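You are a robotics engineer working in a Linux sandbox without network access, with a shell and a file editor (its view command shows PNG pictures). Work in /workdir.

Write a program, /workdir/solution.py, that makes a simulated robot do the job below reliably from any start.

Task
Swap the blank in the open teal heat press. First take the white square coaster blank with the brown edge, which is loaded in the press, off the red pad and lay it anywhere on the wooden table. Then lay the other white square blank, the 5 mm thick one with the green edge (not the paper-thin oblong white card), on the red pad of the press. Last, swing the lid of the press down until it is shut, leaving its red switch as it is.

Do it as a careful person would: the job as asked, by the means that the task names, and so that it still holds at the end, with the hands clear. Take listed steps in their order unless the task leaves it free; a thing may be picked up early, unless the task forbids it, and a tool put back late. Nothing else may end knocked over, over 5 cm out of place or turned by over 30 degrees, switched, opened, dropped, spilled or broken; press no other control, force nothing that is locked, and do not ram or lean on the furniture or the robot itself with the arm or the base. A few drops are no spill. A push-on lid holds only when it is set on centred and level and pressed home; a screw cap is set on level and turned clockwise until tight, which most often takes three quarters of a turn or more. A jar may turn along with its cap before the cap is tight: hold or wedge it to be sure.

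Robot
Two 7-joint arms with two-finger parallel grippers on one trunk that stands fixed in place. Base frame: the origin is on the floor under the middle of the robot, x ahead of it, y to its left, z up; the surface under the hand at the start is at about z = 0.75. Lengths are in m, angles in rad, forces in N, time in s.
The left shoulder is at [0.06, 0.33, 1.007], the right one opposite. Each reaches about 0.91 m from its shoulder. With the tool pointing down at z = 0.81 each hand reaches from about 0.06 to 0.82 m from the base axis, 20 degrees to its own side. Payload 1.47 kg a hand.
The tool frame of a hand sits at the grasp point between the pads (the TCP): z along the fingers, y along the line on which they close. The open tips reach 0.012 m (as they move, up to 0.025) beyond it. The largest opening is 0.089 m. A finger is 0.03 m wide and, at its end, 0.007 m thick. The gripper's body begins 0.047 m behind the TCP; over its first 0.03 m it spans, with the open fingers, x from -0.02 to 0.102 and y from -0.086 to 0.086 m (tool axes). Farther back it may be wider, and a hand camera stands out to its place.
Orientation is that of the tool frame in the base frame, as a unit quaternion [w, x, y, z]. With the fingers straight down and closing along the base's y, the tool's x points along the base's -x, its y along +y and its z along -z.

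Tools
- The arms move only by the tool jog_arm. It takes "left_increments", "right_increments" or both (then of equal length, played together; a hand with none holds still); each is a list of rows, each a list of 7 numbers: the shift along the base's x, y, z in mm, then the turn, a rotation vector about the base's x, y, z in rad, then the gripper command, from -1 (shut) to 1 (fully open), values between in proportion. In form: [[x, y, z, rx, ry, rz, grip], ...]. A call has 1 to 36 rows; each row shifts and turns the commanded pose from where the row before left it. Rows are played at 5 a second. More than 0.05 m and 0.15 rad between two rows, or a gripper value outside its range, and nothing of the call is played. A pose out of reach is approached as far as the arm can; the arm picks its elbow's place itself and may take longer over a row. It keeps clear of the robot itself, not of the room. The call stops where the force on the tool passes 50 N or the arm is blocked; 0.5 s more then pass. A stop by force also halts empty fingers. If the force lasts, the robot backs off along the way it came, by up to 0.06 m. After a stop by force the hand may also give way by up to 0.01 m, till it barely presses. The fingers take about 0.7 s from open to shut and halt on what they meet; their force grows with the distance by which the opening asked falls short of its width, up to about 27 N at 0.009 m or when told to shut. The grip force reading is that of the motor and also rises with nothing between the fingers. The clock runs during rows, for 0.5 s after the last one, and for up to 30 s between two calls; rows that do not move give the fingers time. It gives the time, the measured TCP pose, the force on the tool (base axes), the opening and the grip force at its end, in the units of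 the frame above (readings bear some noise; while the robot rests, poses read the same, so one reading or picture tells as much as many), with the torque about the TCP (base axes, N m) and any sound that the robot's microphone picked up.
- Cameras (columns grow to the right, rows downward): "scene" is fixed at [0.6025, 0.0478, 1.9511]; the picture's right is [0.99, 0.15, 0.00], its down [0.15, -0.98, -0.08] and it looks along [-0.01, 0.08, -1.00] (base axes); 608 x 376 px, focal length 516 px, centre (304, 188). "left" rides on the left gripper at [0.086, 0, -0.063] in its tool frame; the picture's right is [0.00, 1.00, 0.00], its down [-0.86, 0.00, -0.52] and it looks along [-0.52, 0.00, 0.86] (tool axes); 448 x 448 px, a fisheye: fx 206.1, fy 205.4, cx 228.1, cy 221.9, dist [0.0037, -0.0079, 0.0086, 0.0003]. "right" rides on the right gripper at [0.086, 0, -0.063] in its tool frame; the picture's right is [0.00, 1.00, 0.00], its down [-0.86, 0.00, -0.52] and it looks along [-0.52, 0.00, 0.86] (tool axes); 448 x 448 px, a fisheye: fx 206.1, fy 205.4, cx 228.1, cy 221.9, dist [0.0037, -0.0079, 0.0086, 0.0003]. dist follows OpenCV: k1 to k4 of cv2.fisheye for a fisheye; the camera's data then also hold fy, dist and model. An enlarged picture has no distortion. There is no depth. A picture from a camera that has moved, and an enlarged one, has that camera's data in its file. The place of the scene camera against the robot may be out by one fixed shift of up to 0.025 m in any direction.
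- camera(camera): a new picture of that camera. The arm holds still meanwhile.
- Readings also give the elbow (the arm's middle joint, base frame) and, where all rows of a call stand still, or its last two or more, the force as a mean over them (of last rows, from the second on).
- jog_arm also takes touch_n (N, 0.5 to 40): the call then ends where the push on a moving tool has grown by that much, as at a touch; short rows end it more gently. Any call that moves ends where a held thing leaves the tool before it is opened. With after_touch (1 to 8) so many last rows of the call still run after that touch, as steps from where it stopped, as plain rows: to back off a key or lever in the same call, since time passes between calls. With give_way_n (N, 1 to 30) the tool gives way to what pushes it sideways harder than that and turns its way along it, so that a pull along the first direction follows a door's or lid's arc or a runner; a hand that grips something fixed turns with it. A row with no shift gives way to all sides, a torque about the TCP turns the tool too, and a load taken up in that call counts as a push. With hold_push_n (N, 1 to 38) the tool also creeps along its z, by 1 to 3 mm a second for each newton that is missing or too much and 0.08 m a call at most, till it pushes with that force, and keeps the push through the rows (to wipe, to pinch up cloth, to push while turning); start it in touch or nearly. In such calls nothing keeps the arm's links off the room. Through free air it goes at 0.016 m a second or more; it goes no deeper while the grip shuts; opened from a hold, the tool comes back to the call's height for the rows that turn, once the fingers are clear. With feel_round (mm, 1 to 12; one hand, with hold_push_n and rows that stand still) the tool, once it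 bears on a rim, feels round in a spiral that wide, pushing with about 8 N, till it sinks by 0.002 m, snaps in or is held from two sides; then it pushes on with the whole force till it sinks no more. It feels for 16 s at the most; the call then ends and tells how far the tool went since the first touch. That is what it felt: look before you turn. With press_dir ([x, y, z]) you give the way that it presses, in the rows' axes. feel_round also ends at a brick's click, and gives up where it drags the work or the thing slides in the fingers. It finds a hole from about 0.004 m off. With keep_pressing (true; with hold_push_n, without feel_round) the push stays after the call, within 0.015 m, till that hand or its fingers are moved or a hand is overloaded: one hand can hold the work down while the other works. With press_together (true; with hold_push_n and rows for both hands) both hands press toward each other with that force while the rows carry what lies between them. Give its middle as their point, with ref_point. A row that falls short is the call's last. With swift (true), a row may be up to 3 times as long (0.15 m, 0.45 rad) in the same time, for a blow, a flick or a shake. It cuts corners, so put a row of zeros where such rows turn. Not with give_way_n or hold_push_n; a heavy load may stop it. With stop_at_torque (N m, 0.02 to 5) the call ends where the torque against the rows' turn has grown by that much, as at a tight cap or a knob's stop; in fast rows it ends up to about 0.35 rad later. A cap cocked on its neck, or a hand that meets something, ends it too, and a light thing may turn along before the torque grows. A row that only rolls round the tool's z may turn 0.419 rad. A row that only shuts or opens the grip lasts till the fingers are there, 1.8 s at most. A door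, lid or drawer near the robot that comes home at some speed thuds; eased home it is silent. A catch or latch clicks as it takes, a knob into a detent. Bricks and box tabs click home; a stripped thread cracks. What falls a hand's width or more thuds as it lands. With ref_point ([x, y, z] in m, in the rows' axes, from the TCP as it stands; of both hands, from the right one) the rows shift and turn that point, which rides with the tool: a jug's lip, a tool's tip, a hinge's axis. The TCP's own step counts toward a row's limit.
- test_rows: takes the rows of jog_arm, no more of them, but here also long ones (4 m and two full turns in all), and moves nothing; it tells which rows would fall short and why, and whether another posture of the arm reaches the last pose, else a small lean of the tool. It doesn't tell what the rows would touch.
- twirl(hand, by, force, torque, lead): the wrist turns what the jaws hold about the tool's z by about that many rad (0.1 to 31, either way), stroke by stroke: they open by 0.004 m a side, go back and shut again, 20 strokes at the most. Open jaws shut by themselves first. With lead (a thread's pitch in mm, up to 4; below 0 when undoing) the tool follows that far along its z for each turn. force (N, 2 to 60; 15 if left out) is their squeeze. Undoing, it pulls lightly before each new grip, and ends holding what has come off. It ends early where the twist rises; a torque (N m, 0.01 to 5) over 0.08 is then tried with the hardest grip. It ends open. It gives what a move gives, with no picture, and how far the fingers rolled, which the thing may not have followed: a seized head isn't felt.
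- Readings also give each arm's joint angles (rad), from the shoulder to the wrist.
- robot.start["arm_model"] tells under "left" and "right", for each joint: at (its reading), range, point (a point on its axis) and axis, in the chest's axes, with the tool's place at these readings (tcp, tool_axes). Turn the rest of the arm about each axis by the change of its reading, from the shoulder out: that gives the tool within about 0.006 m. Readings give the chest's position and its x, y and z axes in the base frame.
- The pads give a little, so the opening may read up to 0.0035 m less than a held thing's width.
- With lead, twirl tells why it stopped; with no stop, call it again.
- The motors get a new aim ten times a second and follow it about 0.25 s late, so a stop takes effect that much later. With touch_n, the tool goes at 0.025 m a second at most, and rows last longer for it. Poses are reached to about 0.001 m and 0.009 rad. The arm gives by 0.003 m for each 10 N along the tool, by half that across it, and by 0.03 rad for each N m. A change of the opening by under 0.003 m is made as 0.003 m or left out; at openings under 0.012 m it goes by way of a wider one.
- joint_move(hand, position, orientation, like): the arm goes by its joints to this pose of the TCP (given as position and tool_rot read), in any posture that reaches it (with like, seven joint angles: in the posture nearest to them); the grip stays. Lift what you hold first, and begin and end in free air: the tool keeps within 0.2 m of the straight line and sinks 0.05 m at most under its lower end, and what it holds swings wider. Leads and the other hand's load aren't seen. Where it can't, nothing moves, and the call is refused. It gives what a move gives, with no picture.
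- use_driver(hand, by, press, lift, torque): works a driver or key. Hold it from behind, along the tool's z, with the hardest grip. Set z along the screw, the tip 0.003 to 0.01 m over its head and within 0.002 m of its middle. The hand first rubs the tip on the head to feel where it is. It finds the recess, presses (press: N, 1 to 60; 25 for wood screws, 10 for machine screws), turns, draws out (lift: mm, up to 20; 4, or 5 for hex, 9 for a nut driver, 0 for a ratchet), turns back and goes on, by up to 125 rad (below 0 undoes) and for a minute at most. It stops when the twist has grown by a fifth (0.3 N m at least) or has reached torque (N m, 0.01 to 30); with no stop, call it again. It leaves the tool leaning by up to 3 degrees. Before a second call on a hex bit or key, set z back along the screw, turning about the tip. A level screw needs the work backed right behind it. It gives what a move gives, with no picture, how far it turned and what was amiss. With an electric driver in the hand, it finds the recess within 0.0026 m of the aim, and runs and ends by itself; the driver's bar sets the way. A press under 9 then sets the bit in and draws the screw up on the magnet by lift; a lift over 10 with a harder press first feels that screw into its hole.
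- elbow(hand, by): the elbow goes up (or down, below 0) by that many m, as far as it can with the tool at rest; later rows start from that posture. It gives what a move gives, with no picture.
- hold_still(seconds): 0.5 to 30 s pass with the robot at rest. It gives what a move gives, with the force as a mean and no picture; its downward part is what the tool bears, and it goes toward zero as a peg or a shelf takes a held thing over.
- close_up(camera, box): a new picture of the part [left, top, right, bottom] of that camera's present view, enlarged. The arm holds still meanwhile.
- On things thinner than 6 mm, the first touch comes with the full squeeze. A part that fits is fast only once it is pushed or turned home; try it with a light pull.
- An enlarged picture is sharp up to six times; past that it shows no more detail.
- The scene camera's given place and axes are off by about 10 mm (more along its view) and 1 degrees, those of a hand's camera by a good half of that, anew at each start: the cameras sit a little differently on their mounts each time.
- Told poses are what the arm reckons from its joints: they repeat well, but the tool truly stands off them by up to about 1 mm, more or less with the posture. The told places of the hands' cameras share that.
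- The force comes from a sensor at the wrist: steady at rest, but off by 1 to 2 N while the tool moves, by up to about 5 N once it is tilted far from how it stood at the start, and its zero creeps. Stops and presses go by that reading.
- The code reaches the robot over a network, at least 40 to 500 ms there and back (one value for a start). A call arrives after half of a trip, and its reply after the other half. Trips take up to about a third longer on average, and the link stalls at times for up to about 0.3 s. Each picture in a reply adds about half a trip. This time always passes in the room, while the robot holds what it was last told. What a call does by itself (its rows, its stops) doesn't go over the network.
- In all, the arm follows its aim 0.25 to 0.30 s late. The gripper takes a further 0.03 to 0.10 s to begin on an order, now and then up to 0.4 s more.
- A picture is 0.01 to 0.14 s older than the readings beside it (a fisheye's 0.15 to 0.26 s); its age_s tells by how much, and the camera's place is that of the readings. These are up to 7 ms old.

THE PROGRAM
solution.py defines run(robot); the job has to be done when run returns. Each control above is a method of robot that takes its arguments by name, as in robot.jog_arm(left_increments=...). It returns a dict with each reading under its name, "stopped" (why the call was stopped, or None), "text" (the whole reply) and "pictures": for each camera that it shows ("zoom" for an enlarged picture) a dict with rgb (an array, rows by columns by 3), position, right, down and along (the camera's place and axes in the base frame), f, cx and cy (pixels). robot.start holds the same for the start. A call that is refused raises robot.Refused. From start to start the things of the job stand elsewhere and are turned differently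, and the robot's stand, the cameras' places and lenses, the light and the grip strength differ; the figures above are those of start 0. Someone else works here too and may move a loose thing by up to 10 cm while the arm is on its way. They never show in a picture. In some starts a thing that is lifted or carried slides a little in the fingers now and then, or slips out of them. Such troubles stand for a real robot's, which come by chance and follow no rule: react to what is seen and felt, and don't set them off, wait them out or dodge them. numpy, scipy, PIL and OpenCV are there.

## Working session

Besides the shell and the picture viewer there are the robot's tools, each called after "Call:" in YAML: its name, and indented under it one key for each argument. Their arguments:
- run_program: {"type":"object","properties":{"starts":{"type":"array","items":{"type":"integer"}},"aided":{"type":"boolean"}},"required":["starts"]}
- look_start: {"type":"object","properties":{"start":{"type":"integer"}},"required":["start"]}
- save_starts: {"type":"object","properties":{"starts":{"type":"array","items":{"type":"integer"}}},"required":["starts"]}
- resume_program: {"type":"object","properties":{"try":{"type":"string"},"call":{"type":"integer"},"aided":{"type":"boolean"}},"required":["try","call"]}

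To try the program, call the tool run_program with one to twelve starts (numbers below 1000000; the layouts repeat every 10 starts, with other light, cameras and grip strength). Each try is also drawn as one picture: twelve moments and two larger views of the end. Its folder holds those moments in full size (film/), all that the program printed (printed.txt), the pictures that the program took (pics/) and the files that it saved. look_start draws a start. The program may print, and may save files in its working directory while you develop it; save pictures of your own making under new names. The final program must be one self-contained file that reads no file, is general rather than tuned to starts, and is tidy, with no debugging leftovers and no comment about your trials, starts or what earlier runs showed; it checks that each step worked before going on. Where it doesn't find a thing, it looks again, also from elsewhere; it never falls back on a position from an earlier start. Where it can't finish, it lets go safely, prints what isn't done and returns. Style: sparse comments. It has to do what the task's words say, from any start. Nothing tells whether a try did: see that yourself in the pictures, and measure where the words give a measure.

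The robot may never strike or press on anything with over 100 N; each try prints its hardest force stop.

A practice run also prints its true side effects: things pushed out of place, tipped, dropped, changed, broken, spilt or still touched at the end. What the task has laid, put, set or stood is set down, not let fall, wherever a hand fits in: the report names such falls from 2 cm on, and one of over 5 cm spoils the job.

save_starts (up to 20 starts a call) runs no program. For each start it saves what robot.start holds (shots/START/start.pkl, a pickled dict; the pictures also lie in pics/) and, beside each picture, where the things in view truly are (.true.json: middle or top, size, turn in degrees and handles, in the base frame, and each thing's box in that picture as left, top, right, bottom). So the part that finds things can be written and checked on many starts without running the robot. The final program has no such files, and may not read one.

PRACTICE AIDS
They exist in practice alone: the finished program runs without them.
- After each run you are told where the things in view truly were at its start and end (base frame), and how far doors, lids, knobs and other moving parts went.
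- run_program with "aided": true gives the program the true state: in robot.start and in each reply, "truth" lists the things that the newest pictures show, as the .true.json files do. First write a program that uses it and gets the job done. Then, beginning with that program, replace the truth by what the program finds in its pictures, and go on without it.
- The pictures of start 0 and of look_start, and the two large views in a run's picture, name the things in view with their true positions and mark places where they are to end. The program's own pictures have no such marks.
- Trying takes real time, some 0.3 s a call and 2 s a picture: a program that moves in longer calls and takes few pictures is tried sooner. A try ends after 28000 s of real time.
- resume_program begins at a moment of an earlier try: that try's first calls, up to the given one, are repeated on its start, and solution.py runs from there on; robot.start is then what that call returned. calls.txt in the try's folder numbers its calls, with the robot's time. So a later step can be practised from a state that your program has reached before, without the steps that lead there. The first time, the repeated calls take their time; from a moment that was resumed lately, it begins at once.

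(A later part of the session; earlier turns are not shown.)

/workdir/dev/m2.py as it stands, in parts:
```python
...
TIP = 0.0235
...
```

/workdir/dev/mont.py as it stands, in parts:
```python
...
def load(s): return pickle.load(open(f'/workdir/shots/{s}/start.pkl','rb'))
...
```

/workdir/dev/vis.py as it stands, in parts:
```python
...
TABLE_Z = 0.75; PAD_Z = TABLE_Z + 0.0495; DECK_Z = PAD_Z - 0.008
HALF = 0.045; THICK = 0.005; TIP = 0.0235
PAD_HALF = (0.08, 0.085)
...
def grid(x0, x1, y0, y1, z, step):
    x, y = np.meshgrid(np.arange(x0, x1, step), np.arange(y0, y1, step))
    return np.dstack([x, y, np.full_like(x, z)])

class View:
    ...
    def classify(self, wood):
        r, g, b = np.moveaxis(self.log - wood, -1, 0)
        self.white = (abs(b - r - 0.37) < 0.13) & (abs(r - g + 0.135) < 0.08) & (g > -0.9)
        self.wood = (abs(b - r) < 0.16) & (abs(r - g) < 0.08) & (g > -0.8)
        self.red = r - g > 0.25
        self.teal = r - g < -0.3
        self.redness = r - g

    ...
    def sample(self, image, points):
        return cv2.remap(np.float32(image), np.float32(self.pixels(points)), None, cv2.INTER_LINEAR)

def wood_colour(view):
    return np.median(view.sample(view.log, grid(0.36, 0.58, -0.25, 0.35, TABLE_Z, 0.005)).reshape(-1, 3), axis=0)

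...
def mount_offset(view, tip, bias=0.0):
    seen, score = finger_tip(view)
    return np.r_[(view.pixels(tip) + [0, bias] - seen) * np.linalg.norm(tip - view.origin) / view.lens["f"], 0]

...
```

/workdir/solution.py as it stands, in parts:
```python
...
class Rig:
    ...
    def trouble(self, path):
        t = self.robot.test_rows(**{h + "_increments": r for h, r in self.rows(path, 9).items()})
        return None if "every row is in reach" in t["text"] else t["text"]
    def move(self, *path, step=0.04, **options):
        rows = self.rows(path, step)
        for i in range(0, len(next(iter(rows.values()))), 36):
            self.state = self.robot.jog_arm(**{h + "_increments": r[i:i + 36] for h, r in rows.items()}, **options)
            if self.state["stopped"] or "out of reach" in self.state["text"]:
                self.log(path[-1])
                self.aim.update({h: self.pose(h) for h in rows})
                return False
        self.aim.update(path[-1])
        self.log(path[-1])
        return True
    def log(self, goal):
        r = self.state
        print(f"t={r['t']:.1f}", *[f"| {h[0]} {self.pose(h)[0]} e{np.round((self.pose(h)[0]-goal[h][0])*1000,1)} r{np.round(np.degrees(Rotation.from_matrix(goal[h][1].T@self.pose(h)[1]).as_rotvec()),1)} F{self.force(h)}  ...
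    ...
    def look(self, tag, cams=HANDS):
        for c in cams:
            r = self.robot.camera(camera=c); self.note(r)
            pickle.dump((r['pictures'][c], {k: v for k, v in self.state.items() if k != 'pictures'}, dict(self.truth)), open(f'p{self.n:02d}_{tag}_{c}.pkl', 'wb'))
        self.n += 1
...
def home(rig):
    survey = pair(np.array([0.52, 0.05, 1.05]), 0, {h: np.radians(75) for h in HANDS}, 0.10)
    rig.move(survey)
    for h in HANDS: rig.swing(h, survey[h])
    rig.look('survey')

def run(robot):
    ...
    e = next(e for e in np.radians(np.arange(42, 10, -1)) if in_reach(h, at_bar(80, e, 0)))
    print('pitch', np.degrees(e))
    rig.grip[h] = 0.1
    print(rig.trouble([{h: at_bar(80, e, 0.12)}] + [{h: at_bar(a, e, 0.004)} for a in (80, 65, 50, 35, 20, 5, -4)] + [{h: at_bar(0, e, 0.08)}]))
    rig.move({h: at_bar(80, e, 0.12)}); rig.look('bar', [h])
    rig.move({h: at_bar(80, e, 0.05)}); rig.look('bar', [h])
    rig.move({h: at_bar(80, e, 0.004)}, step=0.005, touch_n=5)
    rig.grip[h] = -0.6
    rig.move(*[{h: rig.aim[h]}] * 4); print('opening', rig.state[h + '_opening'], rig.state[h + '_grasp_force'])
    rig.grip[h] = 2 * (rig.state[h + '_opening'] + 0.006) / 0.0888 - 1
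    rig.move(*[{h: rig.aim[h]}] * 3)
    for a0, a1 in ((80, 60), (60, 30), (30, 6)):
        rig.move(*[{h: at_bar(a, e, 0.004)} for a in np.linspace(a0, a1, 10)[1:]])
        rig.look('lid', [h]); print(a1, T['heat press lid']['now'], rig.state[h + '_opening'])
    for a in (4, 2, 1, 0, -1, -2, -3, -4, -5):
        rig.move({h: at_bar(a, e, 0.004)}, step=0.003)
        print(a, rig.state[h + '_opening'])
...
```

```bash
cd /workdir; cat >> dev/vis.py <<'EOF'

def top_view(views, pick, points):
    seen = sum(v.sample(v.clear, points) for v in views)
    return sum(v.sample(pick(v) & v.clear, points) for v in views) / np.maximum(seen, 1), np.minimum(seen, 1)

def scan(views, z, inner, outer, half, least):
    step = 0.004
    points = grid(0.12, 1.05, -0.65, 0.75, z, step)
    inside, seen = top_view(views, inner, points)
    outside, _ = top_view(views, outer, points)
    x, y = np.meshgrid(*[np.arange(-38, 39) * step] * 2)
    yaws = np.radians(np.arange(-45, 45, 7.5))
    scores = []
    for yaw in yaws:
        beyond = np.maximum(abs(x * np.cos(yaw) + y * np.sin(yaw)) - half[0], abs(y * np.cos(yaw) - x * np.sin(yaw)) - half[1])
        shares = []
        for image, zone in ((inside, beyond < -0.005), (outside, (beyond > 0.005) & (beyond < 0.015))):
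            kernel = np.float32(zone) / zone.sum()
            shares.append(cv2.filter2D(image, -1, kernel) / np.maximum(cv2.filter2D(seen, -1, kernel), 0.75))
        scores.append(shares[0] ** 2 * shares[1])
    score, turn = np.max(scores, 0), np.argmax(scores, 0)
    found = []
    while score.max() > least:
        at = np.unravel_index(score.argmax(), score.shape)
        found.append((points[at], yaws[turn[at]], score[at]))
        score[np.linalg.norm(points - points[at], axis=2) < 0.07] = 0
    return found
EOF
cat > dev/t7.py <<'EOF'
import pickle,glob,sys,time
sys.path.insert(0,'dev')
from vis import *
np.set_printoptions(precision=3,suppress=True,linewidth=170)
B, G = 'brown edged coaster blank', 'green edged coaster blank'
def q2R(q): return Rotation.from_quat([q[1],q[2],q[3],q[0]]).as_matrix()
H=('left','right')
res={}
for d in sorted(glob.glob('runs/00[89]_start*')):
    off={};wood={}
    for h in H:
        p,st,T=pickle.load(open(f'{d}/p00_survey_{h}.pkl','rb'))
        v=View(p); wood[h]=wood_colour(v)
        P=np.array(st[h+'_position'])+q2R(st[h+'_tool_rot'])@[0.015,0,TIP]
        off[h]=0.9*mount_offset(v,P,4)
    for n in range(0,40):
        fs=sorted(glob.glob(f'{d}/p{n:02d}_*.pkl'))
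        if not fs: continue
        tag=fs[0].split('_')[-2]
        if tag not in ('survey','hover','over','near','close'): continue
        views=[]
        for f in fs:
            h=f.split('_')[-1][:-4]; p,st,T=pickle.load(open(f,'rb')); v=View(p,off[h]); v.classify(wood[h]); views.append(v)
        shut=T['heat press lid']['now']<20
        tcp=np.mean([st[f.split('_')[-1][:-4]+'_position'] for f in fs],0)
        t0=time.time()
        for kind,z in (('pad',PAD_Z-0.004),('table',TABLE_Z+THICK),('onpad',PAD_Z+THICK)):
            c=scan(views,z,lambda v:v.red|v.white,lambda v:v.teal,PAD_HALF,0.15) if kind=='pad' else scan(views,z,lambda v:v.white,lambda v:~v.white,(HALF,HALF),0.3)
            tr=[np.array(T['heat press pad']['top'])] if kind=='pad' else [np.array(T[k]['centre']) for k in (B,G) if (T[k]['centre'][2]>0.78)==(kind=='onpad')]
            if shut and kind!='table': tr=[]
            for t in tr:
                if tag!='survey' and np.linalg.norm((t-tcp)[:2])>0.07: continue
                m=[s for p,y,s in c if np.linalg.norm((p-t)[:2])<0.02]
                res.setdefault((tag,kind,'true'),[]).append((max(m+[0]),d[-7:],n))
            for p,y,s in c:
                if all(np.linalg.norm((p-t)[:2])>0.02 for t in tr):
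                    near=min([np.linalg.norm((p-np.array(T[k]['centre']))[:2]) for k in (B,G)])
                    pp=np.array(T['heat press pad']['top'])
                    if kind=='onpad' and np.linalg.norm((p-pp)[:2])>0.1: continue
                    res.setdefault((tag,kind,'false' if near>0.12 or kind=='pad' else 'ghost'),[]).append((s,d[-7:],n,(p-pp)[:2]))
print(time.time()-t0)
for k in sorted(res):
    r=sorted(res[k],key=lambda a:a[0],reverse=k[2]!='true'); print(k,len(r),*[f'{a[0]:.2f} {a[1]}/{a[2]} {a[3] if len(a)>3 else ""};' for a in r[:4]])
EOF
python3 dev/t7.py; grep -h -o '"name": "blank card"[^}]*' shots/*/pics/*.true.json | head -2
```

```text
0.6686327457427979
('close', 'table', 'false') 11 0.80 _start9/13 [-0.45  -0.135]; 0.72 _start5/15 [-0.47   0.063]; 0.55 start16/14 [-0.428 -0.045]; 0.52 start16/15 [-0.36   0.007];
('close', 'table', 'ghost') 1 0.30 _start3/13 [-0.054 -0.173];
('close', 'table', 'true') 24 0.80 _start0/14 ; 0.80 _start5/15 ; 0.81 start13/14 ; 0.81 start18/14 ;
('hover', 'onpad', 'ghost') 1 0.31 start16/26 [0.028 0.067];
('hover', 'onpad', 'true') 25 0.00 start16/26 ; 0.67 start16/26 ; 0.99 _start4/25 ; 1.00 _start9/25 ;
('hover', 'pad', 'false') 68 0.60 _start3/10 [ 0.022 -0.001]; 0.43 _start5/18 [ 0.026 -0.001]; 0.34 _start9/10 [0.314 0.041]; 0.32 _start7/10 [ 0.314 -0.042];
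('hover', 'pad', 'true') 24 0.65 start16/1 ; 0.65 start16/26 ; 0.68 start10/1 ; 0.68 start10/25 ;
('hover', 'table', 'false') 193 0.85 start10/10 [-0.196  0.477]; 0.84 start18/10 [-0.215  0.455]; 0.82 start16/11 [-0.172  0.487]; 0.82 _start4/10 [-0.198  0.469];
('hover', 'table', 'ghost') 27 0.50 start16/26 [0.044 0.027]; 0.43 start16/1 [ 0.004 -0.001]; 0.42 _start4/25 [ 0.006 -0.003]; 0.42 _start4/1 [0.006 0.001];
('hover', 'table', 'true') 23 0.97 start13/10 ; 0.98 start10/10 ; 0.98 _start5/11 ; 0.98 start16/18 ;
('near', 'onpad', 'ghost') 2 0.50 start16/2 [0.048 0.035]; 0.34 _start5/2 [0.05  0.035];
('near', 'onpad', 'true') 15 0.00 _start0/2 ; 0.00 _start3/2 ; 0.00 _start1/2 ; 0.00 start10/2 ;
('near', 'pad', 'false') 85 0.45 _start0/18 [0.308 0.145]; 0.44 _start0/2 [0.308 0.137]; 0.43 _start2/19 [ 0.304 -0.136]; 0.43 _start9/18 [-0.022  0.013];
('near', 'pad', 'true') 15 0.63 _start5/2 ; 0.65 start18/2 ; 0.67 _start1/2 ; 0.68 start16/3 ;
('near', 'table', 'false') 28 0.57 _start4/18 [0.166 0.601]; 0.56 _start0/18 [0.24  0.533]; 0.54 _start7/18 [0.25 0.47]; 0.54 _start9/18 [ 0.314 -0.471];
('near', 'table', 'true') 12 0.00 _start0/18 ; 0.00 _start3/18 ; 0.00 _start1/18 ; 0.00 start10/18 ;
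('over', 'pad', 'false') 26 0.25 _start7/15 [ 0.078 -0.002]; 0.24 _start1/12 [ 0.079 -0.006]; 0.22 _start0/15 [0.076 0.005]; 0.22 _start3/15 [0.074 0.003];
('over', 'table', 'false') 83 0.78 _start3/12 [0.066 0.275]; 0.75 _start9/12 [-0.094  0.513]; 0.72 _start9/15 [0.09  0.257]; 0.70 _start1/15 [0.055 0.266];
('over', 'table', 'ghost') 2 0.75 start16/16 [ 0.064 -0.001]; 0.74 start16/13 [0.084 0.015];
('over', 'table', 'true') 24 0.98 _start0/12 ; 1.00 start10/12 ; 1.00 _start5/16 ; 1.00 _start5/13 ;
('survey', 'onpad', 'true') 27 0.00 start16/27 ; 0.64 start16/27 ; 0.89 start16/12 ; 0.90 start16/17 ;
('survey', 'pad', 'false') 71 0.26 start16/27 [0.264 0.015]; 0.25 _start3/0 [ 0.17  -0.713]; 0.24 start13/0 [ 0.206 -0.717]; 0.24 _start4/0 [0.254 0.017];
('survey', 'pad', 'true') 48 0.43 start16/0 ; 0.48 _start5/0 ; 0.48 _start5/27 ; 0.48 start16/27 ;
('survey', 'table', 'false') 446 0.72 start13/16 [0.266 0.603]; 0.70 _start9/0 [-0.114  0.489]; 0.69 _start9/26 [-0.114  0.489]; 0.69 _start9/33 [-0.114  0.493];
('survey', 'table', 'ghost') 22 0.48 start16/27 [0.048 0.039]; 0.40 _start4/0 [0.038 0.037]; 0.39 start16/0 [0.048 0.011]; 0.39 _start4/26 [0.038 0.037];
('survey', 'table', 'true') 78 0.86 start10/11 ; 0.86 start10/0 ; 0.91 _start0/11 ; 0.92 _start1/11 ;
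```

```bash
cd /workdir; cat > dev/t8.py <<'EOF'
import pickle,glob,sys,time
sys.path.insert(0,'dev')
from vis import *
def q2R(q): return Rotation.from_quat([q[1],q[2],q[3],q[0]]).as_matrix()
ims=[]
for d,n in (('runs/009_start9',0),('runs/009_start10',10)):
  for h in ('left','right'):
    p,st,T=pickle.load(open(f'{d}/p00_survey_{h}.pkl','rb'))
    v=View(p); w=wood_colour(v); off=0.9*mount_offset(v,np.array(st[h+'_position'])+q2R(st[h+'_tool_rot'])@[0.015,0,TIP],4)
    p,st,T=pickle.load(open(glob.glob(f'{d}/p{n:02d}_*_{h}.pkl')[0],'rb')); v=View(p,off); v.classify(w)
    g=grid(0.12,1.05,-0.65,0.75,0.755,0.003)
    a=v.sample(v.rgb,g)[:,:,::-1]; m=np.zeros_like(v.rgb); m[v.wood]=(60,120,160); m[v.white]=255; m[v.red]=(0,0,200); m[v.teal]=(160,160,0); m[~v.clear]=(90,0,90)
    ims.append(np.vstack([a[::-1],v.sample(m,g)[::-1]]))
cv2.imwrite('dev/v.png',np.hstack(ims))
print([t for k,t in T.items() if 'card' in k])
EOF
python3 dev/t8.py
```

```text
[{'name': 'patterned card', 'centre': [0.949, 0.391, 0.751], 'size': [0.15, 0.15, 0.0], 'yaw': -178.0, 'tilt': 0, 'foot_top_z': [0.751, 0.752]}, {'name': 'blank card', 'centre': [0.544, 0.701, 0.75], 'size': [0.127, 0.076, 0.0], 'yaw': -98.0, 'tilt': 0, 'foot_top_z': [0.75, 0.75]}][ WARN:0@0.717] global loadsave.cpp:1063 imwrite_ Unsupported depth image for selected encoder is fallbacked to CV_8U.
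```

View /workdir/dev/v.png

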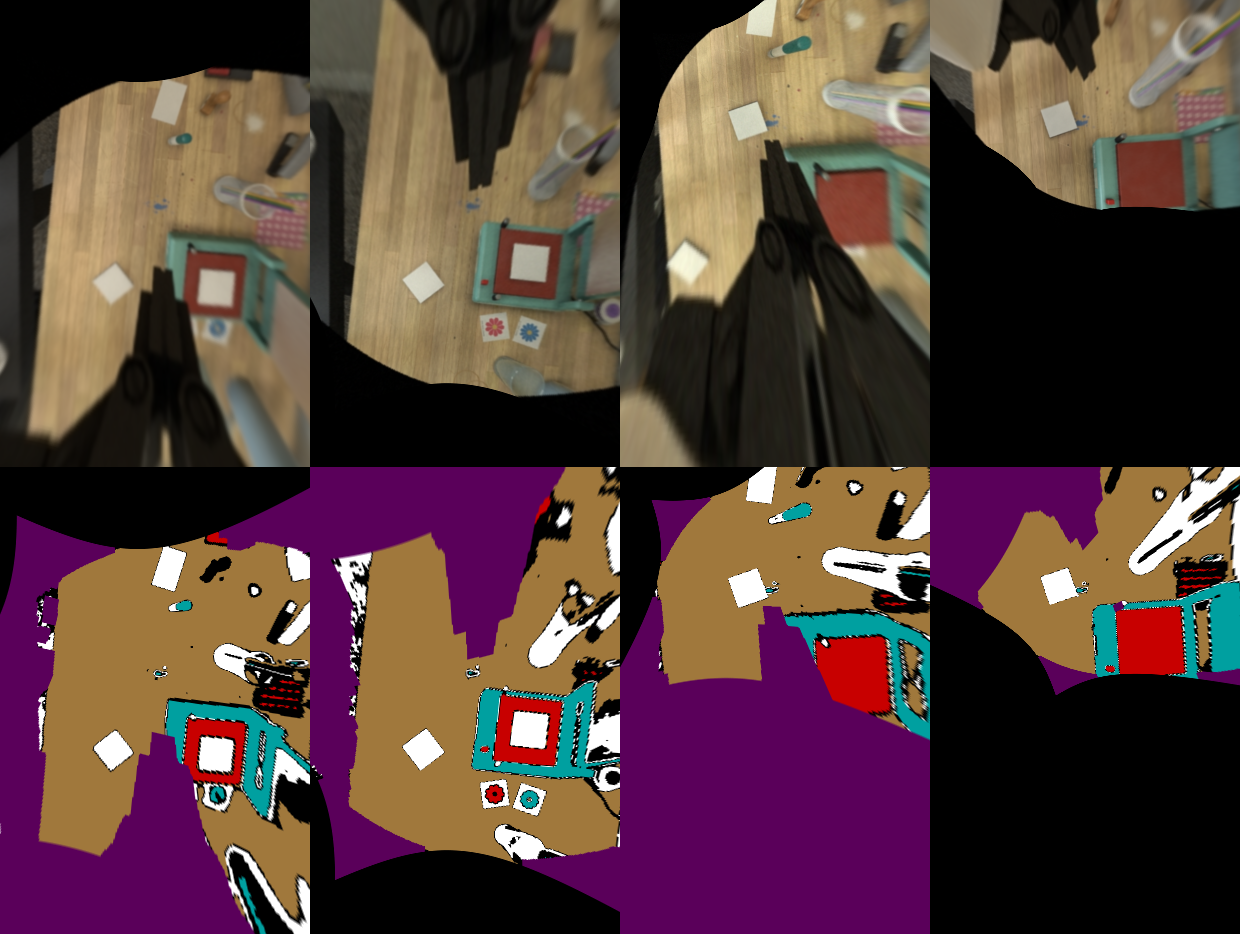

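```bash
cd /workdir; cat > dev/main.py <<'EOF'
"""Swap the coaster blank in the heat press, then shut the lid.

A blank is wider than the jaws, so it is lifted between the shut fingertips of both hands.
To bring it into place for that, one hand slides it. All seeing is done by the hand cameras.
"""
from typing import NamedTuple

import cv2
import numpy as np
from scipy.optimize import least_squares
from scipy.spatial.transform import Rotation

HANDS = ("left", "right")
SIDE = {"left": 1, "right": -1}
UP = np.array([0.0, 0.0, 1.0])
POSTURE = {"left": [0.15, 0.1, 0.0, 2.0, 0.0, 0.8, 1.7], "right": [0.3, 0.1, 0.0, 2.0, 0.0, 0.8, 1.9]}
SHOULDER = np.array([0.06, 0.33, 1.007])
WRIST_BACK, WRIST_OFFSET, WRIST_REACH = 0.247, 0.076, 0.638
FULL_OPENING = 0.0888
FINGER = np.array([0.015, 0.007, 0.024])  # corner of a shut fingertip, in the tool frame
LEAN = np.radians(2.5)

TABLE_Z = 0.75
PAD_Z = TABLE_Z + 0.0495
PAD_HALF, PAD_THICK = (0.08, 0.085), 0.008
HINGE_AHEAD, HINGE_UP = 0.1145, 0.0245
BAR_RADIUS, BAR_LEAD, LID_OPEN = 0.251, 1.4, 80.0
HALF, THICK = 0.045, 0.005

STAGE = 0.205  # how far in front of the pad's middle a blank clears the press
CLEARANCE = 0.018
GAP, SQUEEZE = 0.012, -0.006
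STATIONS = [(0.52, 0.05, 1.05), (0.48, -0.13, 1.05), (0.48, 0.25, 1.05), (0.42, 0.05, 1.15)]
TRIES = 10


class Failed(Exception):
    pass


def heading(yaw):
    return np.array([np.cos(yaw), np.sin(yaw), 0.0])


def across(yaw):
    return heading(yaw + np.pi / 2)


class Place(NamedTuple):
    point: np.ndarray
    yaw: float

    def shifted(self, ahead=0.0, left=0.0, up=0.0):
        return Place(self.point + ahead * heading(self.yaw) + left * across(self.yaw) + up * UP, self.yaw)

    def at_height(self, z):
        return Place(np.r_[self.point[:2], z], self.yaw)

    def facing(self, yaw):
        """The same square, named by its side that is nearest to this heading."""
        return Place(self.point, yaw + (self.yaw - yaw + np.pi / 4) % (np.pi / 2) - np.pi / 4)

    def offset(self, other):
        return np.array([heading(self.yaw), across(self.yaw)]) @ (other.point - self.point)

    def distance(self, other):
        return np.linalg.norm(self.offset(other))

    def matches(self, other, distance, degrees):
        return self.distance(other) < distance and abs(other.facing(self.yaw).yaw - self.yaw) < np.radians(degrees)

    def area(self, ahead, left, step):
        a, b = np.meshgrid(np.arange(*ahead, step), np.arange(*sorted(left), step))
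        return self.point + a[..., None] * heading(self.yaw) + b[..., None] * across(self.yaw)

    def towards(self, other):
        steps = int(max(np.linalg.norm(other.point - self.point) / 0.019, abs(other.yaw - self.yaw) / 0.055)) + 1
        return [Place(self.point + u * (other.point - self.point), self.yaw + u * (other.yaw - self.yaw))
                for u in np.arange(1, steps + 1) / steps]

    @property
    def raised(self):
        return self.point[2] > TABLE_Z + 0.025


TABLE = Place(TABLE_Z * UP, 0.0)


# Seeing

class View:
    """A fisheye picture, with its pixels classed by their colour against that of the table."""

    def __init__(self, picture, mount=(0, 0, 0), wood=None):
        self.lens = picture
        self.axes = np.array([picture[name] for name in ("right", "down", "along")], float)
        self.origin = np.array(picture["position"], float) + np.dot(mount, self.axes)
        self.rgb = cv2.GaussianBlur(np.float32(picture["rgb"]), (0, 0), 0.7)
        self.dark = (self.rgb.max(2) < 62) & (self.rgb[..., 0] - self.rgb[..., 1] < 20)
        own_hand = cv2.morphologyEx(np.uint8(self.dark), cv2.MORPH_OPEN, np.ones((9, 9), np.uint8))
        own_hand[335:] = 1
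        self.clear = cv2.dilate(own_hand, np.ones((7, 7), np.uint8)) == 0

        levels = np.log(self.rgb + 4)
        if wood is None:
            wood = np.median(self.sample(levels, TABLE.area((0.36, 0.58), (-0.25, 0.35), 0.005)), axis=(0, 1))
        self.wood_colour = wood
        r, g, b = np.moveaxis(levels - wood, -1, 0)
        self.redness = np.clip(r - g, -0.35, 0.4)
        self.white = (abs(b - r - 0.37) < 0.13) & (abs(r - g + 0.135) < 0.08) & (g > -0.9)
        self.wood = (abs(b - r) < 0.16) & (abs(r - g) < 0.08) & (g > -0.8)
        self.red = self.redness > 0.25
        self.teal = self.redness < -0.3

    def pixels(self, points):
        x, y, z = np.moveaxis((points - self.origin) @ self.axes.T, -1, 0)
        radius = np.hypot(x, y) + 1e-9
        angle = np.arctan2(radius, z)
        scale = angle * np.polyval([*self.lens["dist"][::-1], 1], angle ** 2) / radius
        return np.stack([self.lens["cx"] + self.lens["f"] * scale * x,
                         self.lens["cy"] + self.lens["fy"] * scale * y], -1)

    def sample(self, image, points):
        return cv2.remap(np.float32(image), np.float32(self.pixels(points)), None, cv2.INTER_LINEAR)

    def mount_error(self, tip):
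        """The shift of the camera that puts the shut fingertips where the picture shows them."""
        shape = np.zeros((44, 56), np.float32)
        shape[:10] = shape[10:30, :14] = shape[10:30, 42:] = -1
        shape[10:, 17:39] = 1
        expected = self.pixels(tip)
        left, top = np.int32(expected) - [58, 45]
        score = cv2.matchTemplate(np.float32(self.dark[top:top + 114, left:left + 116]), shape, cv2.TM_CCORR)
        if score.max() < 0.8 * (shape > 0).sum():
            return None
        row, column = np.unravel_index(score.argmax(), score.shape)
        miss = expected - [left + column + 27.5, top + row + 9.5]
        return np.r_[0.9 * miss * np.linalg.norm(tip - self.origin) / self.lens["f"], 0]


def share(views, pick, points):
    """For each point, the share of the views that show it as picked, and whether any shows it."""
    seen = sum(view.sample(view.clear, points) for view in views)
    picked = sum(view.sample(pick(view) & view.clear, points) for view in views)
    return picked / np.maximum(seen, 1), np.minimum(seen, 1)


def clutter(views, place, ahead, left):
    return np.mean(share(views, lambda view: view.wood, place.area(ahead, left, 0.005))[0] < 0.2)


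def scan(views, z, inner, outer, half, least):
    """Rough places, best first, of level rectangles that are inner within and outer all round."""
    step = 0.004
    points = TABLE.at_height(z).area((0.1, 1.05), (-0.65, 0.75), step)
    inside, seen = share(views, inner, points)
    outside, _ = share(views, outer, points)
    x, y = np.meshgrid(*[np.arange(-36, 37) * step] * 2)
    yaws = np.radians(np.arange(-45, 45, 7.5))

    def mean_over(image, zone):
        kernel = np.float32(zone) / zone.sum()
        return cv2.filter2D(image, -1, kernel) / np.maximum(cv2.filter2D(seen, -1, kernel), 0.75)

    scores = []
    for c, s in zip(np.cos(yaws), np.sin(yaws)):
        beyond = np.maximum(abs(c * x + s * y) - half[0], abs(c * y - s * x) - half[1])
        scores.append(mean_over(inside, beyond < -0.005) ** 2 * mean_over(outside, abs(beyond - 0.01) < 0.005))
    score, turn = np.max(scores, 0), np.argmax(scores, 0)
    while score.max() > least:
        best = np.unravel_index(score.argmax(), score.shape)
        yield Place(points[best], yaws[turn[best]])
        score[np.linalg.norm(points - points[best], axis=2) < 0.07] = 0


def edge_points(view, place, is_pad, reach):
    half, level, inner = (PAD_HALF, view.redness, view.red) if is_pad else ((HALF, HALF), view.rgb[..., 2], view.white)
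    for side in range(4):
        middle = Place(place.point, place.yaw + side * np.pi / 2).shifted(half[side % 2])
        if not is_pad:
            middle = middle.shifted(up=THICK)
        elif (view.origin - middle.point) @ heading(middle.yaw) > 0:
            middle = middle.shifted(up=-PAD_THICK)  # a side that faces the camera is red down to its foot
        outward = np.arange(-reach - 0.004, reach + 0.0041, 0.0005)[:, None] * heading(middle.yaw)
        along = np.linspace(-0.88, 0.88, 15)[:, None, None] * half[1 - side % 2] * across(middle.yaw)
        points = middle.point + along + outward
        profile, clear, within = (view.sample(image, points) for image in (level, view.clear, inner))
        for i, k in enumerate((profile[:, 6:-10] - profile[:, 10:-6]).argmax(1) + 8):
            if clear[i, k - 8:k + 9].min() > 0.9 and within[i, k - 8] > 0.5 > within[i, k + 8]:
                yield *points[i, k, :2], side, half[side % 2]


def fit(views, place, is_pad=False, whole=True):
    """The place refined on the edges, or None. A whole one shows four sides at the right size."""
    for reach in (0.014, 0.008):
        edges = np.array([point for view in views for point in edge_points(view, place, is_pad, reach)])
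        x, y, side, half = edges.reshape(-1, 4).T
        counts = np.bincount(np.int32(side), minlength=4).reshape(2, 2)
        if (counts.min() if whole else counts.sum(0).min()) < 4:
            return None

        def miss(pose):
            normal = pose[2] + side * np.pi / 2
            return (x - pose[0]) * np.cos(normal) + (y - pose[1]) * np.sin(normal) - half

        best = least_squares(miss, [*place.point[:2], place.yaw], loss="soft_l1", f_scale=0.002)
        place = Place(np.r_[best.x[:2], place.point[2]], best.x[2])
    if whole and any(abs(best.fun[side == k].mean() + best.fun[side == k + 2].mean()) > 0.009 for k in (0, 1)):
        return None
    return place


def find_pad(views):
    rough = scan(views, PAD_Z - PAD_THICK / 2, lambda view: view.red | view.white, lambda view: view.teal, PAD_HALF, 0.3)
    return next(filter(None, (fit(views, place.at_height(PAD_Z), is_pad=True) for place in rough)), None)


def find_blanks(views, pad):
    found = []
    for z in (PAD_Z, TABLE_Z):
        for rough in scan(views, z + THICK, lambda view: view.white, lambda view: ~view.white, (HALF, HALF), 0.55):
            ahead, left = pad.offset(rough)
            on_press = ahead > -0.14 and abs(left) < 0.13
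            if ahead < 0.1 and on_press == (z == PAD_Z):
                found.append(fit(views, rough.at_height(z)))
    return [place.facing(pad.yaw) for place in found if place]


# Hand poses; the cameras face outward, so that the two hands fit side by side

def tool_axes(hand, yaw, pitch, lean=0.0):
    out = SIDE[hand] * across(yaw)
    forward = np.cos(pitch) * heading(yaw) - np.sin(pitch) * UP
    x, z = np.cos(lean) * out + np.sin(lean) * forward, np.cos(lean) * forward - np.sin(lean) * out
    return np.column_stack([x, np.cross(z, x), z])


def inner_corner(hand):
    return FINGER * [-1, -SIDE[hand], 1]


def beside(hand, blank, pitch, gap):
    axes = tool_axes(hand, blank.yaw, pitch, LEAN)
    return blank.shifted(-0.003, SIDE[hand] * (HALF + gap)).point - axes @ inner_corner(hand), axes


def pair(blank, pitch, gap, lift=None):
    return {hand: beside(hand, blank.shifted(up=lift[hand] if lift else 0), pitch[hand], gap) for hand in HANDS}


def on_top(hand, blank, pitch, twist):
    axes = tool_axes(hand, blank.yaw + twist, pitch)
    return blank.point + THICK * UP - axes @ (FINGER * [0, -SIDE[hand], 1]), axes


def at_bar(hand, pad, degrees, pitch, back=0.003):
    angle, axes = np.radians(degrees + BAR_LEAD), tool_axes(hand, pad.yaw, pitch)
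    bar = pad.shifted(HINGE_AHEAD - BAR_RADIUS * np.cos(angle), up=HINGE_UP + BAR_RADIUS * np.sin(angle))
    return bar.point - back * axes[:, 2], axes


def station(point):
    return pair(Place(np.array(point), 0.0), dict.fromkeys(HANDS, np.radians(75)), 0.1)


def hover(blank):
    return blank.shifted(-0.025, up=0.15)


def in_reach(hand, pose):
    point, axes = pose
    arm = SHOULDER * [1, SIDE[hand], 1] - (point - WRIST_BACK * axes[:, 2])
    along = arm @ axes[:, 2]
    return np.hypot(along, np.sqrt(arm @ arm - along ** 2) - WRIST_OFFSET) < WRIST_REACH


def steepest(hand, poses_at, highest, lowest):
    pitches = np.radians(np.arange(highest, lowest - 1, -1))
    return next((pitch for pitch in pitches if all(in_reach(hand, pose) for pose in poses_at(pitch))), pitches[-1])


def pinch_pitch(blank):
    places = (blank, blank.shifted(up=CLEARANCE), hover(blank))
    return {hand: steepest(hand, lambda pitch: [beside(hand, place, pitch, SQUEEZE) for place in places], 70, 45)
            for hand in HANDS}


class Rig:
    """The two arms. Rows shift the commanded pose, so that is kept apart from the measured one."""

    def __init__(self, robot):
        self.robot = robot
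        self.state = robot.start
        self.aim = {hand: self.pose(hand) for hand in HANDS}
        self.opening = dict.fromkeys(HANDS, 0.0)
        self.mount = dict.fromkeys(HANDS)
        self.wood = dict.fromkeys(HANDS)

    def pose(self, hand):
        axes = Rotation.from_quat(np.roll(self.state[hand + "_tool_rot"], -1)).as_matrix()
        return np.array(self.state[hand + "_position"]), axes

    def point(self, hand, in_tool):
        position, axes = self.pose(hand)
        return position + axes @ in_tool

    def force(self, hand):
        return np.array(self.state[hand + "_force"])

    def rows(self, path, step):
        rows, at = {hand: [] for hand in path[0]}, dict(self.aim)
        for goal in path:
            legs = {hand: (point - at[hand][0], Rotation.from_matrix(axes @ at[hand][1].T).as_rotvec())
                    for hand, (point, axes) in goal.items()}
            size = max(max(np.linalg.norm(shift), np.linalg.norm(turn) / 3) for shift, turn in legs.values())
            count = int(size / step) + 1
            for hand, (shift, turn) in legs.items():
                grip = 2 * self.opening[hand] / FULL_OPENING - 1
                rows[hand] += [np.r_[1000 * shift / count, turn / count, grip].tolist()] * count
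            at.update(goal)
        return {hand + "_increments": of_hand for hand, of_hand in rows.items()}

    def can(self, *path):
        return "every row is in reach" in self.robot.test_rows(**self.rows(path, np.inf))["text"]

    def move(self, *path, step=0.04, **options):
        """True where the whole path was played."""
        rows = self.rows(path, step)
        for first in range(0, max(map(len, rows.values())), 36):
            self.state = self.robot.jog_arm(**{name: r[first:first + 36] for name, r in rows.items()}, **options)
            if self.state["stopped"] or "out of reach" in self.state["text"]:
                self.aim.update({hand: self.pose(hand) for hand in path[0]})
                return False
        self.aim.update(path[-1])
        return True

    def shift(self, hands, by, **options):
        return self.move({hand: (self.aim[hand][0] + by, self.aim[hand][1]) for hand in hands}, **options)

    def touch(self, hand, pose):
        """Feel down through this pose; gives how far over it the fingertip met something."""
        self.move({hand: (pose[0] - 0.008 * UP, pose[1])}, step=0.003, touch_n=3)
        return self.pose(hand)[0][2] - pose[0][2]

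    def grip(self, hand, opening):
        self.opening[hand] = opening
        self.move(*[{hand: self.aim[hand]}] * 5)
        return self.state[hand + "_opening"]

    def swing(self, goal):
        """Go there by the joints, which also brings the elbows back to their usual posture."""
        for hand, (point, axes) in goal.items():
            orientation = np.roll(Rotation.from_matrix(axes).as_quat(), 1).tolist()
            try:
                self.state = self.robot.joint_move(hand=hand, position=point.tolist(), orientation=orientation,
                                                   like=POSTURE[hand])
            except self.robot.Refused:
                continue
            self.aim[hand] = self.pose(hand)

    def retire(self, point=STATIONS[0]):
        self.opening = dict.fromkeys(HANDS, 0.0)
        self.move(station(point))
        self.swing(station(point))

    def park(self, hand):
        self.move({hand: (np.array([0.42, 0.33 * SIDE[hand], 1.12]), self.aim[hand][1])})

    def look(self, hands=HANDS):
        self.state = self.robot.hold_still(seconds=0.5)
        views = []
        for hand in hands:
            picture = self.robot.camera(camera=hand)["pictures"][hand]
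            if self.mount[hand] is None and self.opening[hand] == 0:
                self.mount[hand] = View(picture).mount_error(self.point(hand, FINGER * [0.9, 0, 0.92]))
            views.append(View(picture, (0, 0, 0) if self.mount[hand] is None else self.mount[hand], self.wood[hand]))
            self.wood[hand] = views[-1].wood_colour
        return views


class Job:
    def __init__(self, robot):
        self.rig = Rig(robot)
        self.views = []
        self.pad = self.brown = self.green = None
        self.brown_rests = False

    @property
    def stage(self):
        return self.pad.shifted(-STAGE).at_height(TABLE_Z)

    @property
    def bay(self):
        """The place on the pad, nearest to its middle, that both hands reach steeply enough to clear its posts."""
        places = [self.pad.shifted(-back) for back in np.arange(0, 0.026, 0.005)]
        return next((place for place in places if min(pinch_pitch(place).values()) > np.radians(51.5)), places[-1])

    def prepare(self):
        rig = self.rig
        rig.move({hand: (np.array([0.42, 0.26 * SIDE[hand], 1.15]), rig.aim[hand][1]) for hand in HANDS})
        rig.swing(station(STATIONS[0]))

    def survey(self):
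        """Find the press and both blanks. The blank that was not being handled is told by where it lay."""
        self.views = []
        for point in STATIONS:
            self.rig.retire(point)
            self.views += self.rig.look()
            for views in (self.views[-2:], self.views):
                pad = find_pad(views)
                blanks = find_blanks(views, pad)[:2] if pad else []
                if len(blanks) == 2:
                    self.pad = pad
                    if self.brown is None or self.brown_rests:
                        self.brown, self.green = sorted(blanks, key=(self.brown or pad).distance)
                    else:
                        self.green, self.brown = sorted(blanks, key=self.green.distance)
                    return
        raise Failed("I can't see the pad and both blanks lying flat")

    def inspect(self, place):
        """Hover over this place and give the blank that lies about there, if one does."""
        self.rig.move(pair(hover(place), pinch_pitch(self.bay), GAP))
        views = self.rig.look()
        self.pad = fit(views, self.pad, is_pad=True) or self.pad
        return self.blank_near(views, place)

    def blank_near(self, views, place):
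        near = [b for b in find_blanks(views, self.pad) if b.raised == place.raised and b.distance(place) < 0.08]
        return min(near, key=place.distance).facing(place.yaw) if near else None

    def still_there(self, blank, hands=HANDS):
        seen = fit(self.rig.look(hands), blank, whole=False)
        return bool(seen) and seen.distance(blank) < 0.012

    def free_spots(self):
        """Places on bare wood, best first, that are out of the way of the green blank."""
        green_way = [self.green, *self.green.towards(self.stage)]
        rated = []
        for back in (0.0, 0.02, 0.05, 0.09, 0.14, 0.19):
            for left in np.arange(-0.3, 0.31, 0.02):
                point = self.stage.shifted(-back, left).point
                spot = Place(point, np.arctan2(point[1], point[0]) / 2)
                if spot.distance(self.stage) < 0.175 or min(map(spot.distance, green_way)) < 0.15:
                    continue
                under = clutter(self.views, spot, (-0.065, 0.065), (-0.1, 0.1))
                around = clutter(self.views, spot, (-0.1, 0.06), (-0.19, 0.19))
                if under < 0.06:
                    crowding = max(0, 0.25 - spot.distance(self.green))
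                    rated.append((under + 2 * around + crowding + back + spot.distance(self.stage), spot))
        return [spot for _, spot in sorted(rated, key=lambda entry: entry[0])]

    def slide(self, blank, goal):
        """Press on the blank with the fingertips of one hand and draw it to the goal."""
        rig, blank = self.rig, blank.facing(goal.yaw)
        nearer = HANDS if blank.point[1] + goal.point[1] > 0 else HANDS[::-1]
        if blank.raised:
            pitch, opening, goal = np.radians(65), 0.0, Place(goal.point, blank.yaw)
            ways = [(hand, self.pad.yaw - blank.yaw) for hand in nearer]
        else:
            pitch, opening = np.pi / 2, FULL_OPENING / 2
            ways = [(hand, SIDE[hand] * roll - (blank.yaw + goal.yaw) / 2) for roll in (-0.3, 0.3) for hand in nearer]
            ways.sort(key=lambda way: clutter(self.views, Place(blank.point, blank.yaw + way[1]), (-0.09, 0.09),
                                              (-0.06 * SIDE[way[0]], 0.125 * SIDE[way[0]])) // 0.06)

        def route(start):
            too_close = 0 if start.raised else max(0, self.pad.offset(start)[0] + STAGE + 0.01)
            clear = Place(start.point - too_close * heading(self.pad.yaw), start.yaw)
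            return [*start.towards(clear), *clear.towards(goal)]

        def poses(places, up=0.0):
            return [{hand: on_top(hand, place.shifted(up=up), pitch, twist)} for place in places]

        for hand, twist in ways:
            rig.retire()
            rig.park(HANDS[hand == "left"])
            if rig.can(*poses([blank], 0.14), *poses([blank, *route(blank)[::3], goal])):
                break
        else:
            raise Failed("no hand can slide the blank from where it lies")
        rig.opening[hand] = opening
        rig.move(*poses([blank], 0.14))
        blank = self.blank_near(rig.look([hand]), blank)
        if not blank:
            return
        if (rig.move(*poses([blank], 0.11)) and rig.move(*poses([blank], 0.012), step=0.005, touch_n=6)
                and self.still_there(blank, [hand])):
            height = rig.touch(hand, poses([blank])[0][hand])
            if abs(height) < 0.0035:
                rig.move(*poses(route(blank), height), hold_push_n=5)
        rig.shift([hand], 0.14 * UP)

    def holding(self):
        tips = [self.rig.point(hand, inner_corner(hand)) for hand in HANDS]
        return abs(np.linalg.norm(tips[0] - tips[1]) - 2 * HALF) < 0.005

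    def carry(self, blank, routes):
        """Take the blank by two opposite edges along the first route that the arms can follow, and set it down."""
        rig = self.rig
        for route in routes:
            pitch = pinch_pitch(blank if blank.raised else route[-1])
            route = [blank.shifted(up=CLEARANCE), *route]
            if rig.can(pair(hover(blank), pitch, GAP), pair(blank, pitch, GAP),
                       *[pair(place, pitch, SQUEEZE) for place in (blank, *route)], pair(route[-1], pitch, GAP)):
                break
        else:
            raise Failed("the hands can't carry the blank to a free place")

        at, lift = blank, None
        if (rig.move(*[pair(place, pitch, GAP) for place in (hover(blank), blank.shifted(up=0.06))], step=0.03)
                and rig.move(pair(blank.shifted(up=0.012), pitch, GAP), step=0.015) and self.still_there(blank)):
            lift = {hand: rig.touch(hand, beside(hand, blank, pitch[hand], GAP)) + 0.0004 for hand in HANDS}
        if lift and max(map(abs, lift.values())) < 0.0038:
            rig.move(pair(blank, pitch, GAP, lift))
            rig.move(pair(blank, pitch, SQUEEZE, lift), step=0.004)
            if self.holding() and self.still_there(blank):
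                at = self.follow(blank, route, lambda place: pair(place, pitch, SQUEEZE, lift))
            rig.move(pair(at.shifted(up=0.001), pitch, GAP, lift), step=0.004)
        rig.shift(HANDS, 0.05 * UP, step=0.025)
        rig.move(pair(hover(at).at_height(max(hover(at).point[2], TABLE_Z + 0.17)), pitch, GAP))

    def follow(self, at, route, poses):
        """Carry the held blank along; gives where the hands came to rest."""
        rig, end = self.rig, route[-1]
        for goal in (*route[:-1], end.shifted(up=0.008)):
            places = at.towards(goal)
            if not rig.move(*map(poses, places)):
                rig.shift(HANDS, -0.08 * UP, step=0.004, touch_n=3)
                middle = np.mean([rig.point(hand, inner_corner(hand)) for hand in HANDS], axis=0)
                return Place(middle, min(places, key=Place(middle, 0.0).distance).yaw)
            at = goal
            if not self.holding():
                return at
        rig.move(poses(end), step=0.003)
        return end

    def unload(self):
        for _ in range(TRIES):
            self.survey()
            if not self.brown.raised:
                return
            blank = self.inspect(self.pad)
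            if not blank:
                continue
            if blank.distance(self.bay) > 0.012:
                self.slide(blank, self.bay)
            else:
                lane = [self.stage.at_height(PAD_Z + CLEARANCE), self.stage.shifted(up=CLEARANCE)]
                self.carry(blank, [[*lane, spot.shifted(up=CLEARANCE), spot] for spot in self.free_spots()[:30]])
        raise Failed("the brown blank would not come off the pad")

    def load(self):
        for attempt in range(TRIES):
            if attempt:
                self.survey()
            self.brown_rests = True
            if self.green.raised:
                blank = self.inspect(self.pad)
                if blank and blank.distance(self.pad) < 0.012:
                    return
                if blank:
                    self.slide(blank, self.pad)
            elif self.brown.distance(self.stage) < 0.15:
                self.brown_rests = False
                spots = self.free_spots()
                if not spots:
                    raise Failed("there is no room in front of the press")
                self.slide(self.brown, spots[0])
            elif not self.stage.matches(self.green, 0.025, 10):
                self.slide(self.green, self.stage)
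            else:
                blank = self.inspect(self.green)
                if blank and self.stage.matches(blank, 0.04, 15):
                    lane = [blank.at_height(PAD_Z + CLEARANCE), self.stage.at_height(PAD_Z + CLEARANCE)]
                    self.carry(blank, [[*lane, self.bay.shifted(up=CLEARANCE), self.bay]])
        raise Failed("the green blank would not come to lie on the pad")

    def lower_lid(self, hand):
        """Swing the lid down with its bar loosely between the fingers; true where it was pressed home."""
        rig, pad = self.rig, self.pad
        pitch = steepest(hand, lambda pitch: [at_bar(hand, pad, LID_OPEN, pitch)], 42, 20)

        def poses(angles, back=0.003):
            return [{hand: at_bar(hand, pad, angle, pitch, back)} for angle in angles]

        def lid_angle():
            return np.degrees((rig.pose(hand)[0][2] - poses([0])[0][hand][0][2]) / BAR_RADIUS)

        rig.opening[hand] = 0.055
        if not rig.move(*poses([LID_OPEN], 0.12), *poses([LID_OPEN], 0.05)):
            return False
        unloaded, pressed = rig.force(hand), False
        if rig.move(*poses([LID_OPEN]), step=0.005, touch_n=6) and rig.grip(hand, 0.014) > 0.016:
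            rig.grip(hand, 0.029)
            if rig.move(*poses(np.linspace(LID_OPEN, 8, 30))) and rig.move(*poses([1]), step=0.004):
                for angle in range(0, -12, -1):
                    moved = rig.move(*poses([angle]), step=0.003)
                    push = (rig.force(hand) - unloaded)[2]
                    pressed = push > 9 and lid_angle() < 0
                    if pressed or push > 36 or not moved:
                        break
                rig.move(*poses([0 if pressed else lid_angle() + 2]), step=0.005)
        rig.grip(hand, 0.042)
        rig.shift([hand], -0.08 * rig.aim[hand][1][:, 2], step=0.012)
        rig.shift([hand], max(0, 0.98 - rig.aim[hand][0][2]) * UP)
        return pressed

    def shut_lid(self):
        hand, other = HANDS if self.pad.point[1] > 0 else HANDS[::-1]
        for _ in range(3):
            self.rig.retire()
            self.rig.park(other)
            pressed = self.lower_lid(hand)
            self.rig.retire()
            views = self.rig.look()
            teal, seen = share(views, lambda view: view.teal,
                               self.pad.shifted(up=0.045).area((-0.07, 0.07), (-0.07, 0.07), 0.005))
            if pressed and teal.sum() > 0.6 * seen.sum():
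                return
            self.pad = find_pad(views)
            if not self.pad or not self.inspect(self.pad):
                break
        raise Failed("the lid would not shut")


def run(robot):
    job = Job(robot)
    steps = [("lay the brown blank on the table", job.unload), ("lay the green blank on the pad", job.load),
             ("shut the lid", job.shut_lid)]
    job.prepare()
    for index, (_, step) in enumerate(steps):
        try:
            step()
        except (Failed, robot.Refused) as reason:
            print(f"Not done: {', '.join(name for name, _ in steps[index:])} ({reason}).")
            job.rig.retire()
            return
    print("The blanks are swapped and the lid is shut.")
EOF
cat > dev/debug.py <<'EOF'


# ---- dev logging ----
import pickle as _pk
np.set_printoptions(precision=4, suppress=True, linewidth=200)
_log = open('log.txt', 'w'); _n = [0]; _T = {}
def _say(*a): print(*a, file=_log, flush=True)
def _f(x):
    if isinstance(x, Place): return f"({x.point[0]:.4f},{x.point[1]:.4f},{x.point[2]:.4f}|{np.degrees(x.yaw):.1f})"
    if isinstance(x, (list, tuple)): return '[' + ' '.join(_f(y) for y in x[:4]) + ']'
    if isinstance(x, (float, np.floating)): return f"{x:.4f}"
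    return '' if callable(x) or isinstance(x, (View, dict)) else str(x)
def _wrap(cls, name, short=False):
    fn = getattr(cls, name)
    def g(self, *a, **k):
        if not short:
            _say('>>', name, *[_f(x)[:90] for x in a])
            if name in ('slide', 'carry', 'lower_lid'): print(name[:5], end=' ')
        r = fn(self, *a, **k)
        _say('<<', name, _f(r), *((_f(self.pad), _f(self.brown), _f(self.green), len(self.views)) if name == 'survey' else (_f(self.pad),) if name == 'inspect' else ()))
        if name in ('still_there', 'holding', 'can', 'lower_lid') and not r or name == 'inspect' and r is None: print('!' + name, end=' ')
        return r
    setattr(cls, name, g)
for _name in ('survey', 'inspect', 'slide', 'carry', 'lower_lid'): _wrap(Job, _name)
for _name in ('still_there', 'holding', 'blank_near', 'free_spots'): _wrap(Job, _name, True)
for _name in ('can', 'touch', 'grip'): _wrap(Rig, _name, True)
_move = Rig.move
def _m(self, *path, **k):
    r = _move(self, *path, **k); s = self.state; goal = path[-1]
    _say(f"   t={s['t']:.1f}", *[f"| {h[0]} {self.pose(h)[0]} e{np.round((self.pose(h)[0]-goal[h][0])*1000,1)} F{self.force(h)} q{np.round(s[h+'_joint angles'],1)}" for h in goal], (s['stopped'] or '')[:70], *[l for l in s['text'].split('\n') if 'out of reach' in l or 'heard' in l])
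    if 'out of reach' in s['text']: print('!reach', end=' ')
    if 'heard' in s['text']: print('!heard', end=' ')
    return r
Rig.move = _m
_look = Rig.look
def _l(self, hands=HANDS):
    cam = self.robot.camera
    class R:
        def __getattr__(s, k): return getattr(robot, k)
        def camera(s, camera):
            r = cam(camera=camera)
            for t in r.get('truth') or []: _T[t['name']] = t
            return r
    robot = self.robot; self.robot = R()
    try: views = _look(self, hands)
    finally: self.robot = robot
    _pk.dump([(h, v.lens, self.mount[h], self.wood[h], dict(_T)) for h, v in zip(hands, views)], open(f'v{_n[0]:02d}.pkl', 'wb'))
    _say('   look', _n[0], *[f"{k[:5]} {t.get('centre', t.get('top'))} {t['yaw']} {t.get('tilt', '')};" for k, t in _T.items() if 'coaster' in k or k.endswith('pad')])
    _n[0] += 1
    return views
Rig.look = _l
EOF
cat dev/main.py dev/debug.py > solution.py; python3 -c "import solution" ; rm -f log.txt; wc -l dev/main.py
```

```text
638 dev/main.py
```

Call:
run_program:
  starts: [2,8]
  aided: true

```text
start 2: the program ran to its end; ended at 211 s after 142 calls; force stops 0; side effects: none; picture: runs/010_start2/film.png
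truly, at the start (base frame, m): brown edged coaster blank middle [0.742, 0.125, 0.802], turned 180.0 degrees; craft table top [0.668, 0.43, 0.75], turned 180.0 degrees; green edged coaster blank middle [0.513, -0.114, 0.752], turned -162.0 degrees; heat press pad top [0.742, 0.125, 0.799], turned 180.0 degrees; heat press lid middle [0.844, 0.124, 0.93], turned to 79.9 degrees (shut -1.0, open 80.0)
truly, at the end (base frame, m): brown edged coaster blank middle [0.516, 0.302, 0.752], turned -166.0 degrees; craft table top [0.668, 0.43, 0.75], turned 180.0 degrees; heat press pad top [0.742, 0.125, 0.799], turned 180.0 degrees; heat press lid middle [0.751, 0.125, 0.83], turned to -0.1 degrees (shut -1.0, open 80.0); heat press switch middle [0.635, 0.066, 0.798], slid to 0.0 (shut 0.0, open 0.016); heat press platen middle [0.742, 0.125, 0.809], turned to 0.1 degrees (shut -2.0, open 2.0); brush water glass middle [0.735, -0.165, 0.8], turned 180.0 degrees; flower transfer sheet middle [0.696, -0.05, 0.75], turned -76.0 degrees; heat press middle [0.747, 0.125, 0.795], turned 180.0 degrees; sponge middle [0.583, -0.354, 0.766]; glue stick middle [0.61, 0.506, 0.798], turned 180.0 degrees; colored pencil middle [0.805, 0.367, 0.82], turned 175.0 degrees; colored pencil middle [0.806, 0.374, 0.82], turned 180.0 degrees; colored pencil middle [0.806, 0.382, 0.82], turned -176.0 degrees; pen pot middle [0.789, 0.374, 0.799], turned 180.0 degrees; flower transfer sheet middle [0.801, -0.056, 0.75], turned -103.0 degrees
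truly, parts that move: heat press lid turns from -1 (shut) to 80 (open) degrees: 79.9 at the start, -0.1 to 80 on the way, -0.1 at the end; heat press switch slides from 0 (shut) to 16 (open) mm: 0 at the start, 0 to 0 on the way, 0 at the end; heat press platen turns from -2 (shut) to 2 (open) degrees: -0 at the start, -0.1 to 0.1 on the way, 0.1 at the end; hole punch lever turns from 0 (shut) to 16 (open) degrees: -0 at the start, -0 to -0 on the way, -0 at the end
carry slide !still_there slide carry lower The blanks are swapped and the lid is shut.

start 8: the program ran to its end; ended at 250 s after 173 calls; force stops 0; side effects: none; picture: runs/010_start8/film.png
truly, at the start (base frame, m): brown edged coaster blank middle [0.787, 0.175, 0.802], turned -174.0 degrees; craft table top [0.676, 0.469, 0.75], turned -174.0 degrees; green edged coaster blank middle [0.491, -0.059, 0.752], turned 18.0 degrees; heat press pad top [0.787, 0.175, 0.799], turned -174.0 degrees; heat press lid middle [0.888, 0.186, 0.93], turned to 79.9 degrees (shut -1.0, open 80.0)
truly, at the end (base frame, m): brown edged coaster blank middle [0.541, 0.327, 0.752], turned -164.0 degrees; craft table top [0.676, 0.469, 0.75], turned -174.0 degrees; heat press pad top [0.787, 0.174, 0.799], turned -174.0 degrees; heat press lid middle [0.796, 0.175, 0.83], turned to -0.1 degrees (shut -1.0, open 80.0); heat press platen middle [0.787, 0.174, 0.809], turned to 0.1 degrees (shut -2.0, open 2.0); sponge middle [0.687, -0.32, 0.766]; heat press middle [0.792, 0.175, 0.795], turned -174.0 degrees; brush water glass middle [0.814, -0.114, 0.8], turned -174.0 degrees; flower transfer sheet middle [0.762, -0.004, 0.75], turned -70.0 degrees; glue stick middle [0.61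, 0.537, 0.798], turned -174.0 degrees; colored pencil middle [0.82, 0.422, 0.82], turned -178.0 degrees
truly, parts that move: heat press lid turns from -1 (shut) to 80 (open) degrees: 79.9 at the start, -0.1 to 80 on the way, -0.1 at the end; heat press switch slides from 0 (shut) to 16 (open) mm: 0 at the start, 0 to 0 on the way, 0 at the end; heat press platen turns from -2 (shut) to 2 (open) degrees: -0 at the start, -0.1 to 0.1 on the way, 0.1 at the end
slide carry slide carry slide lower The blanks are swapped and the lid is shut.
```

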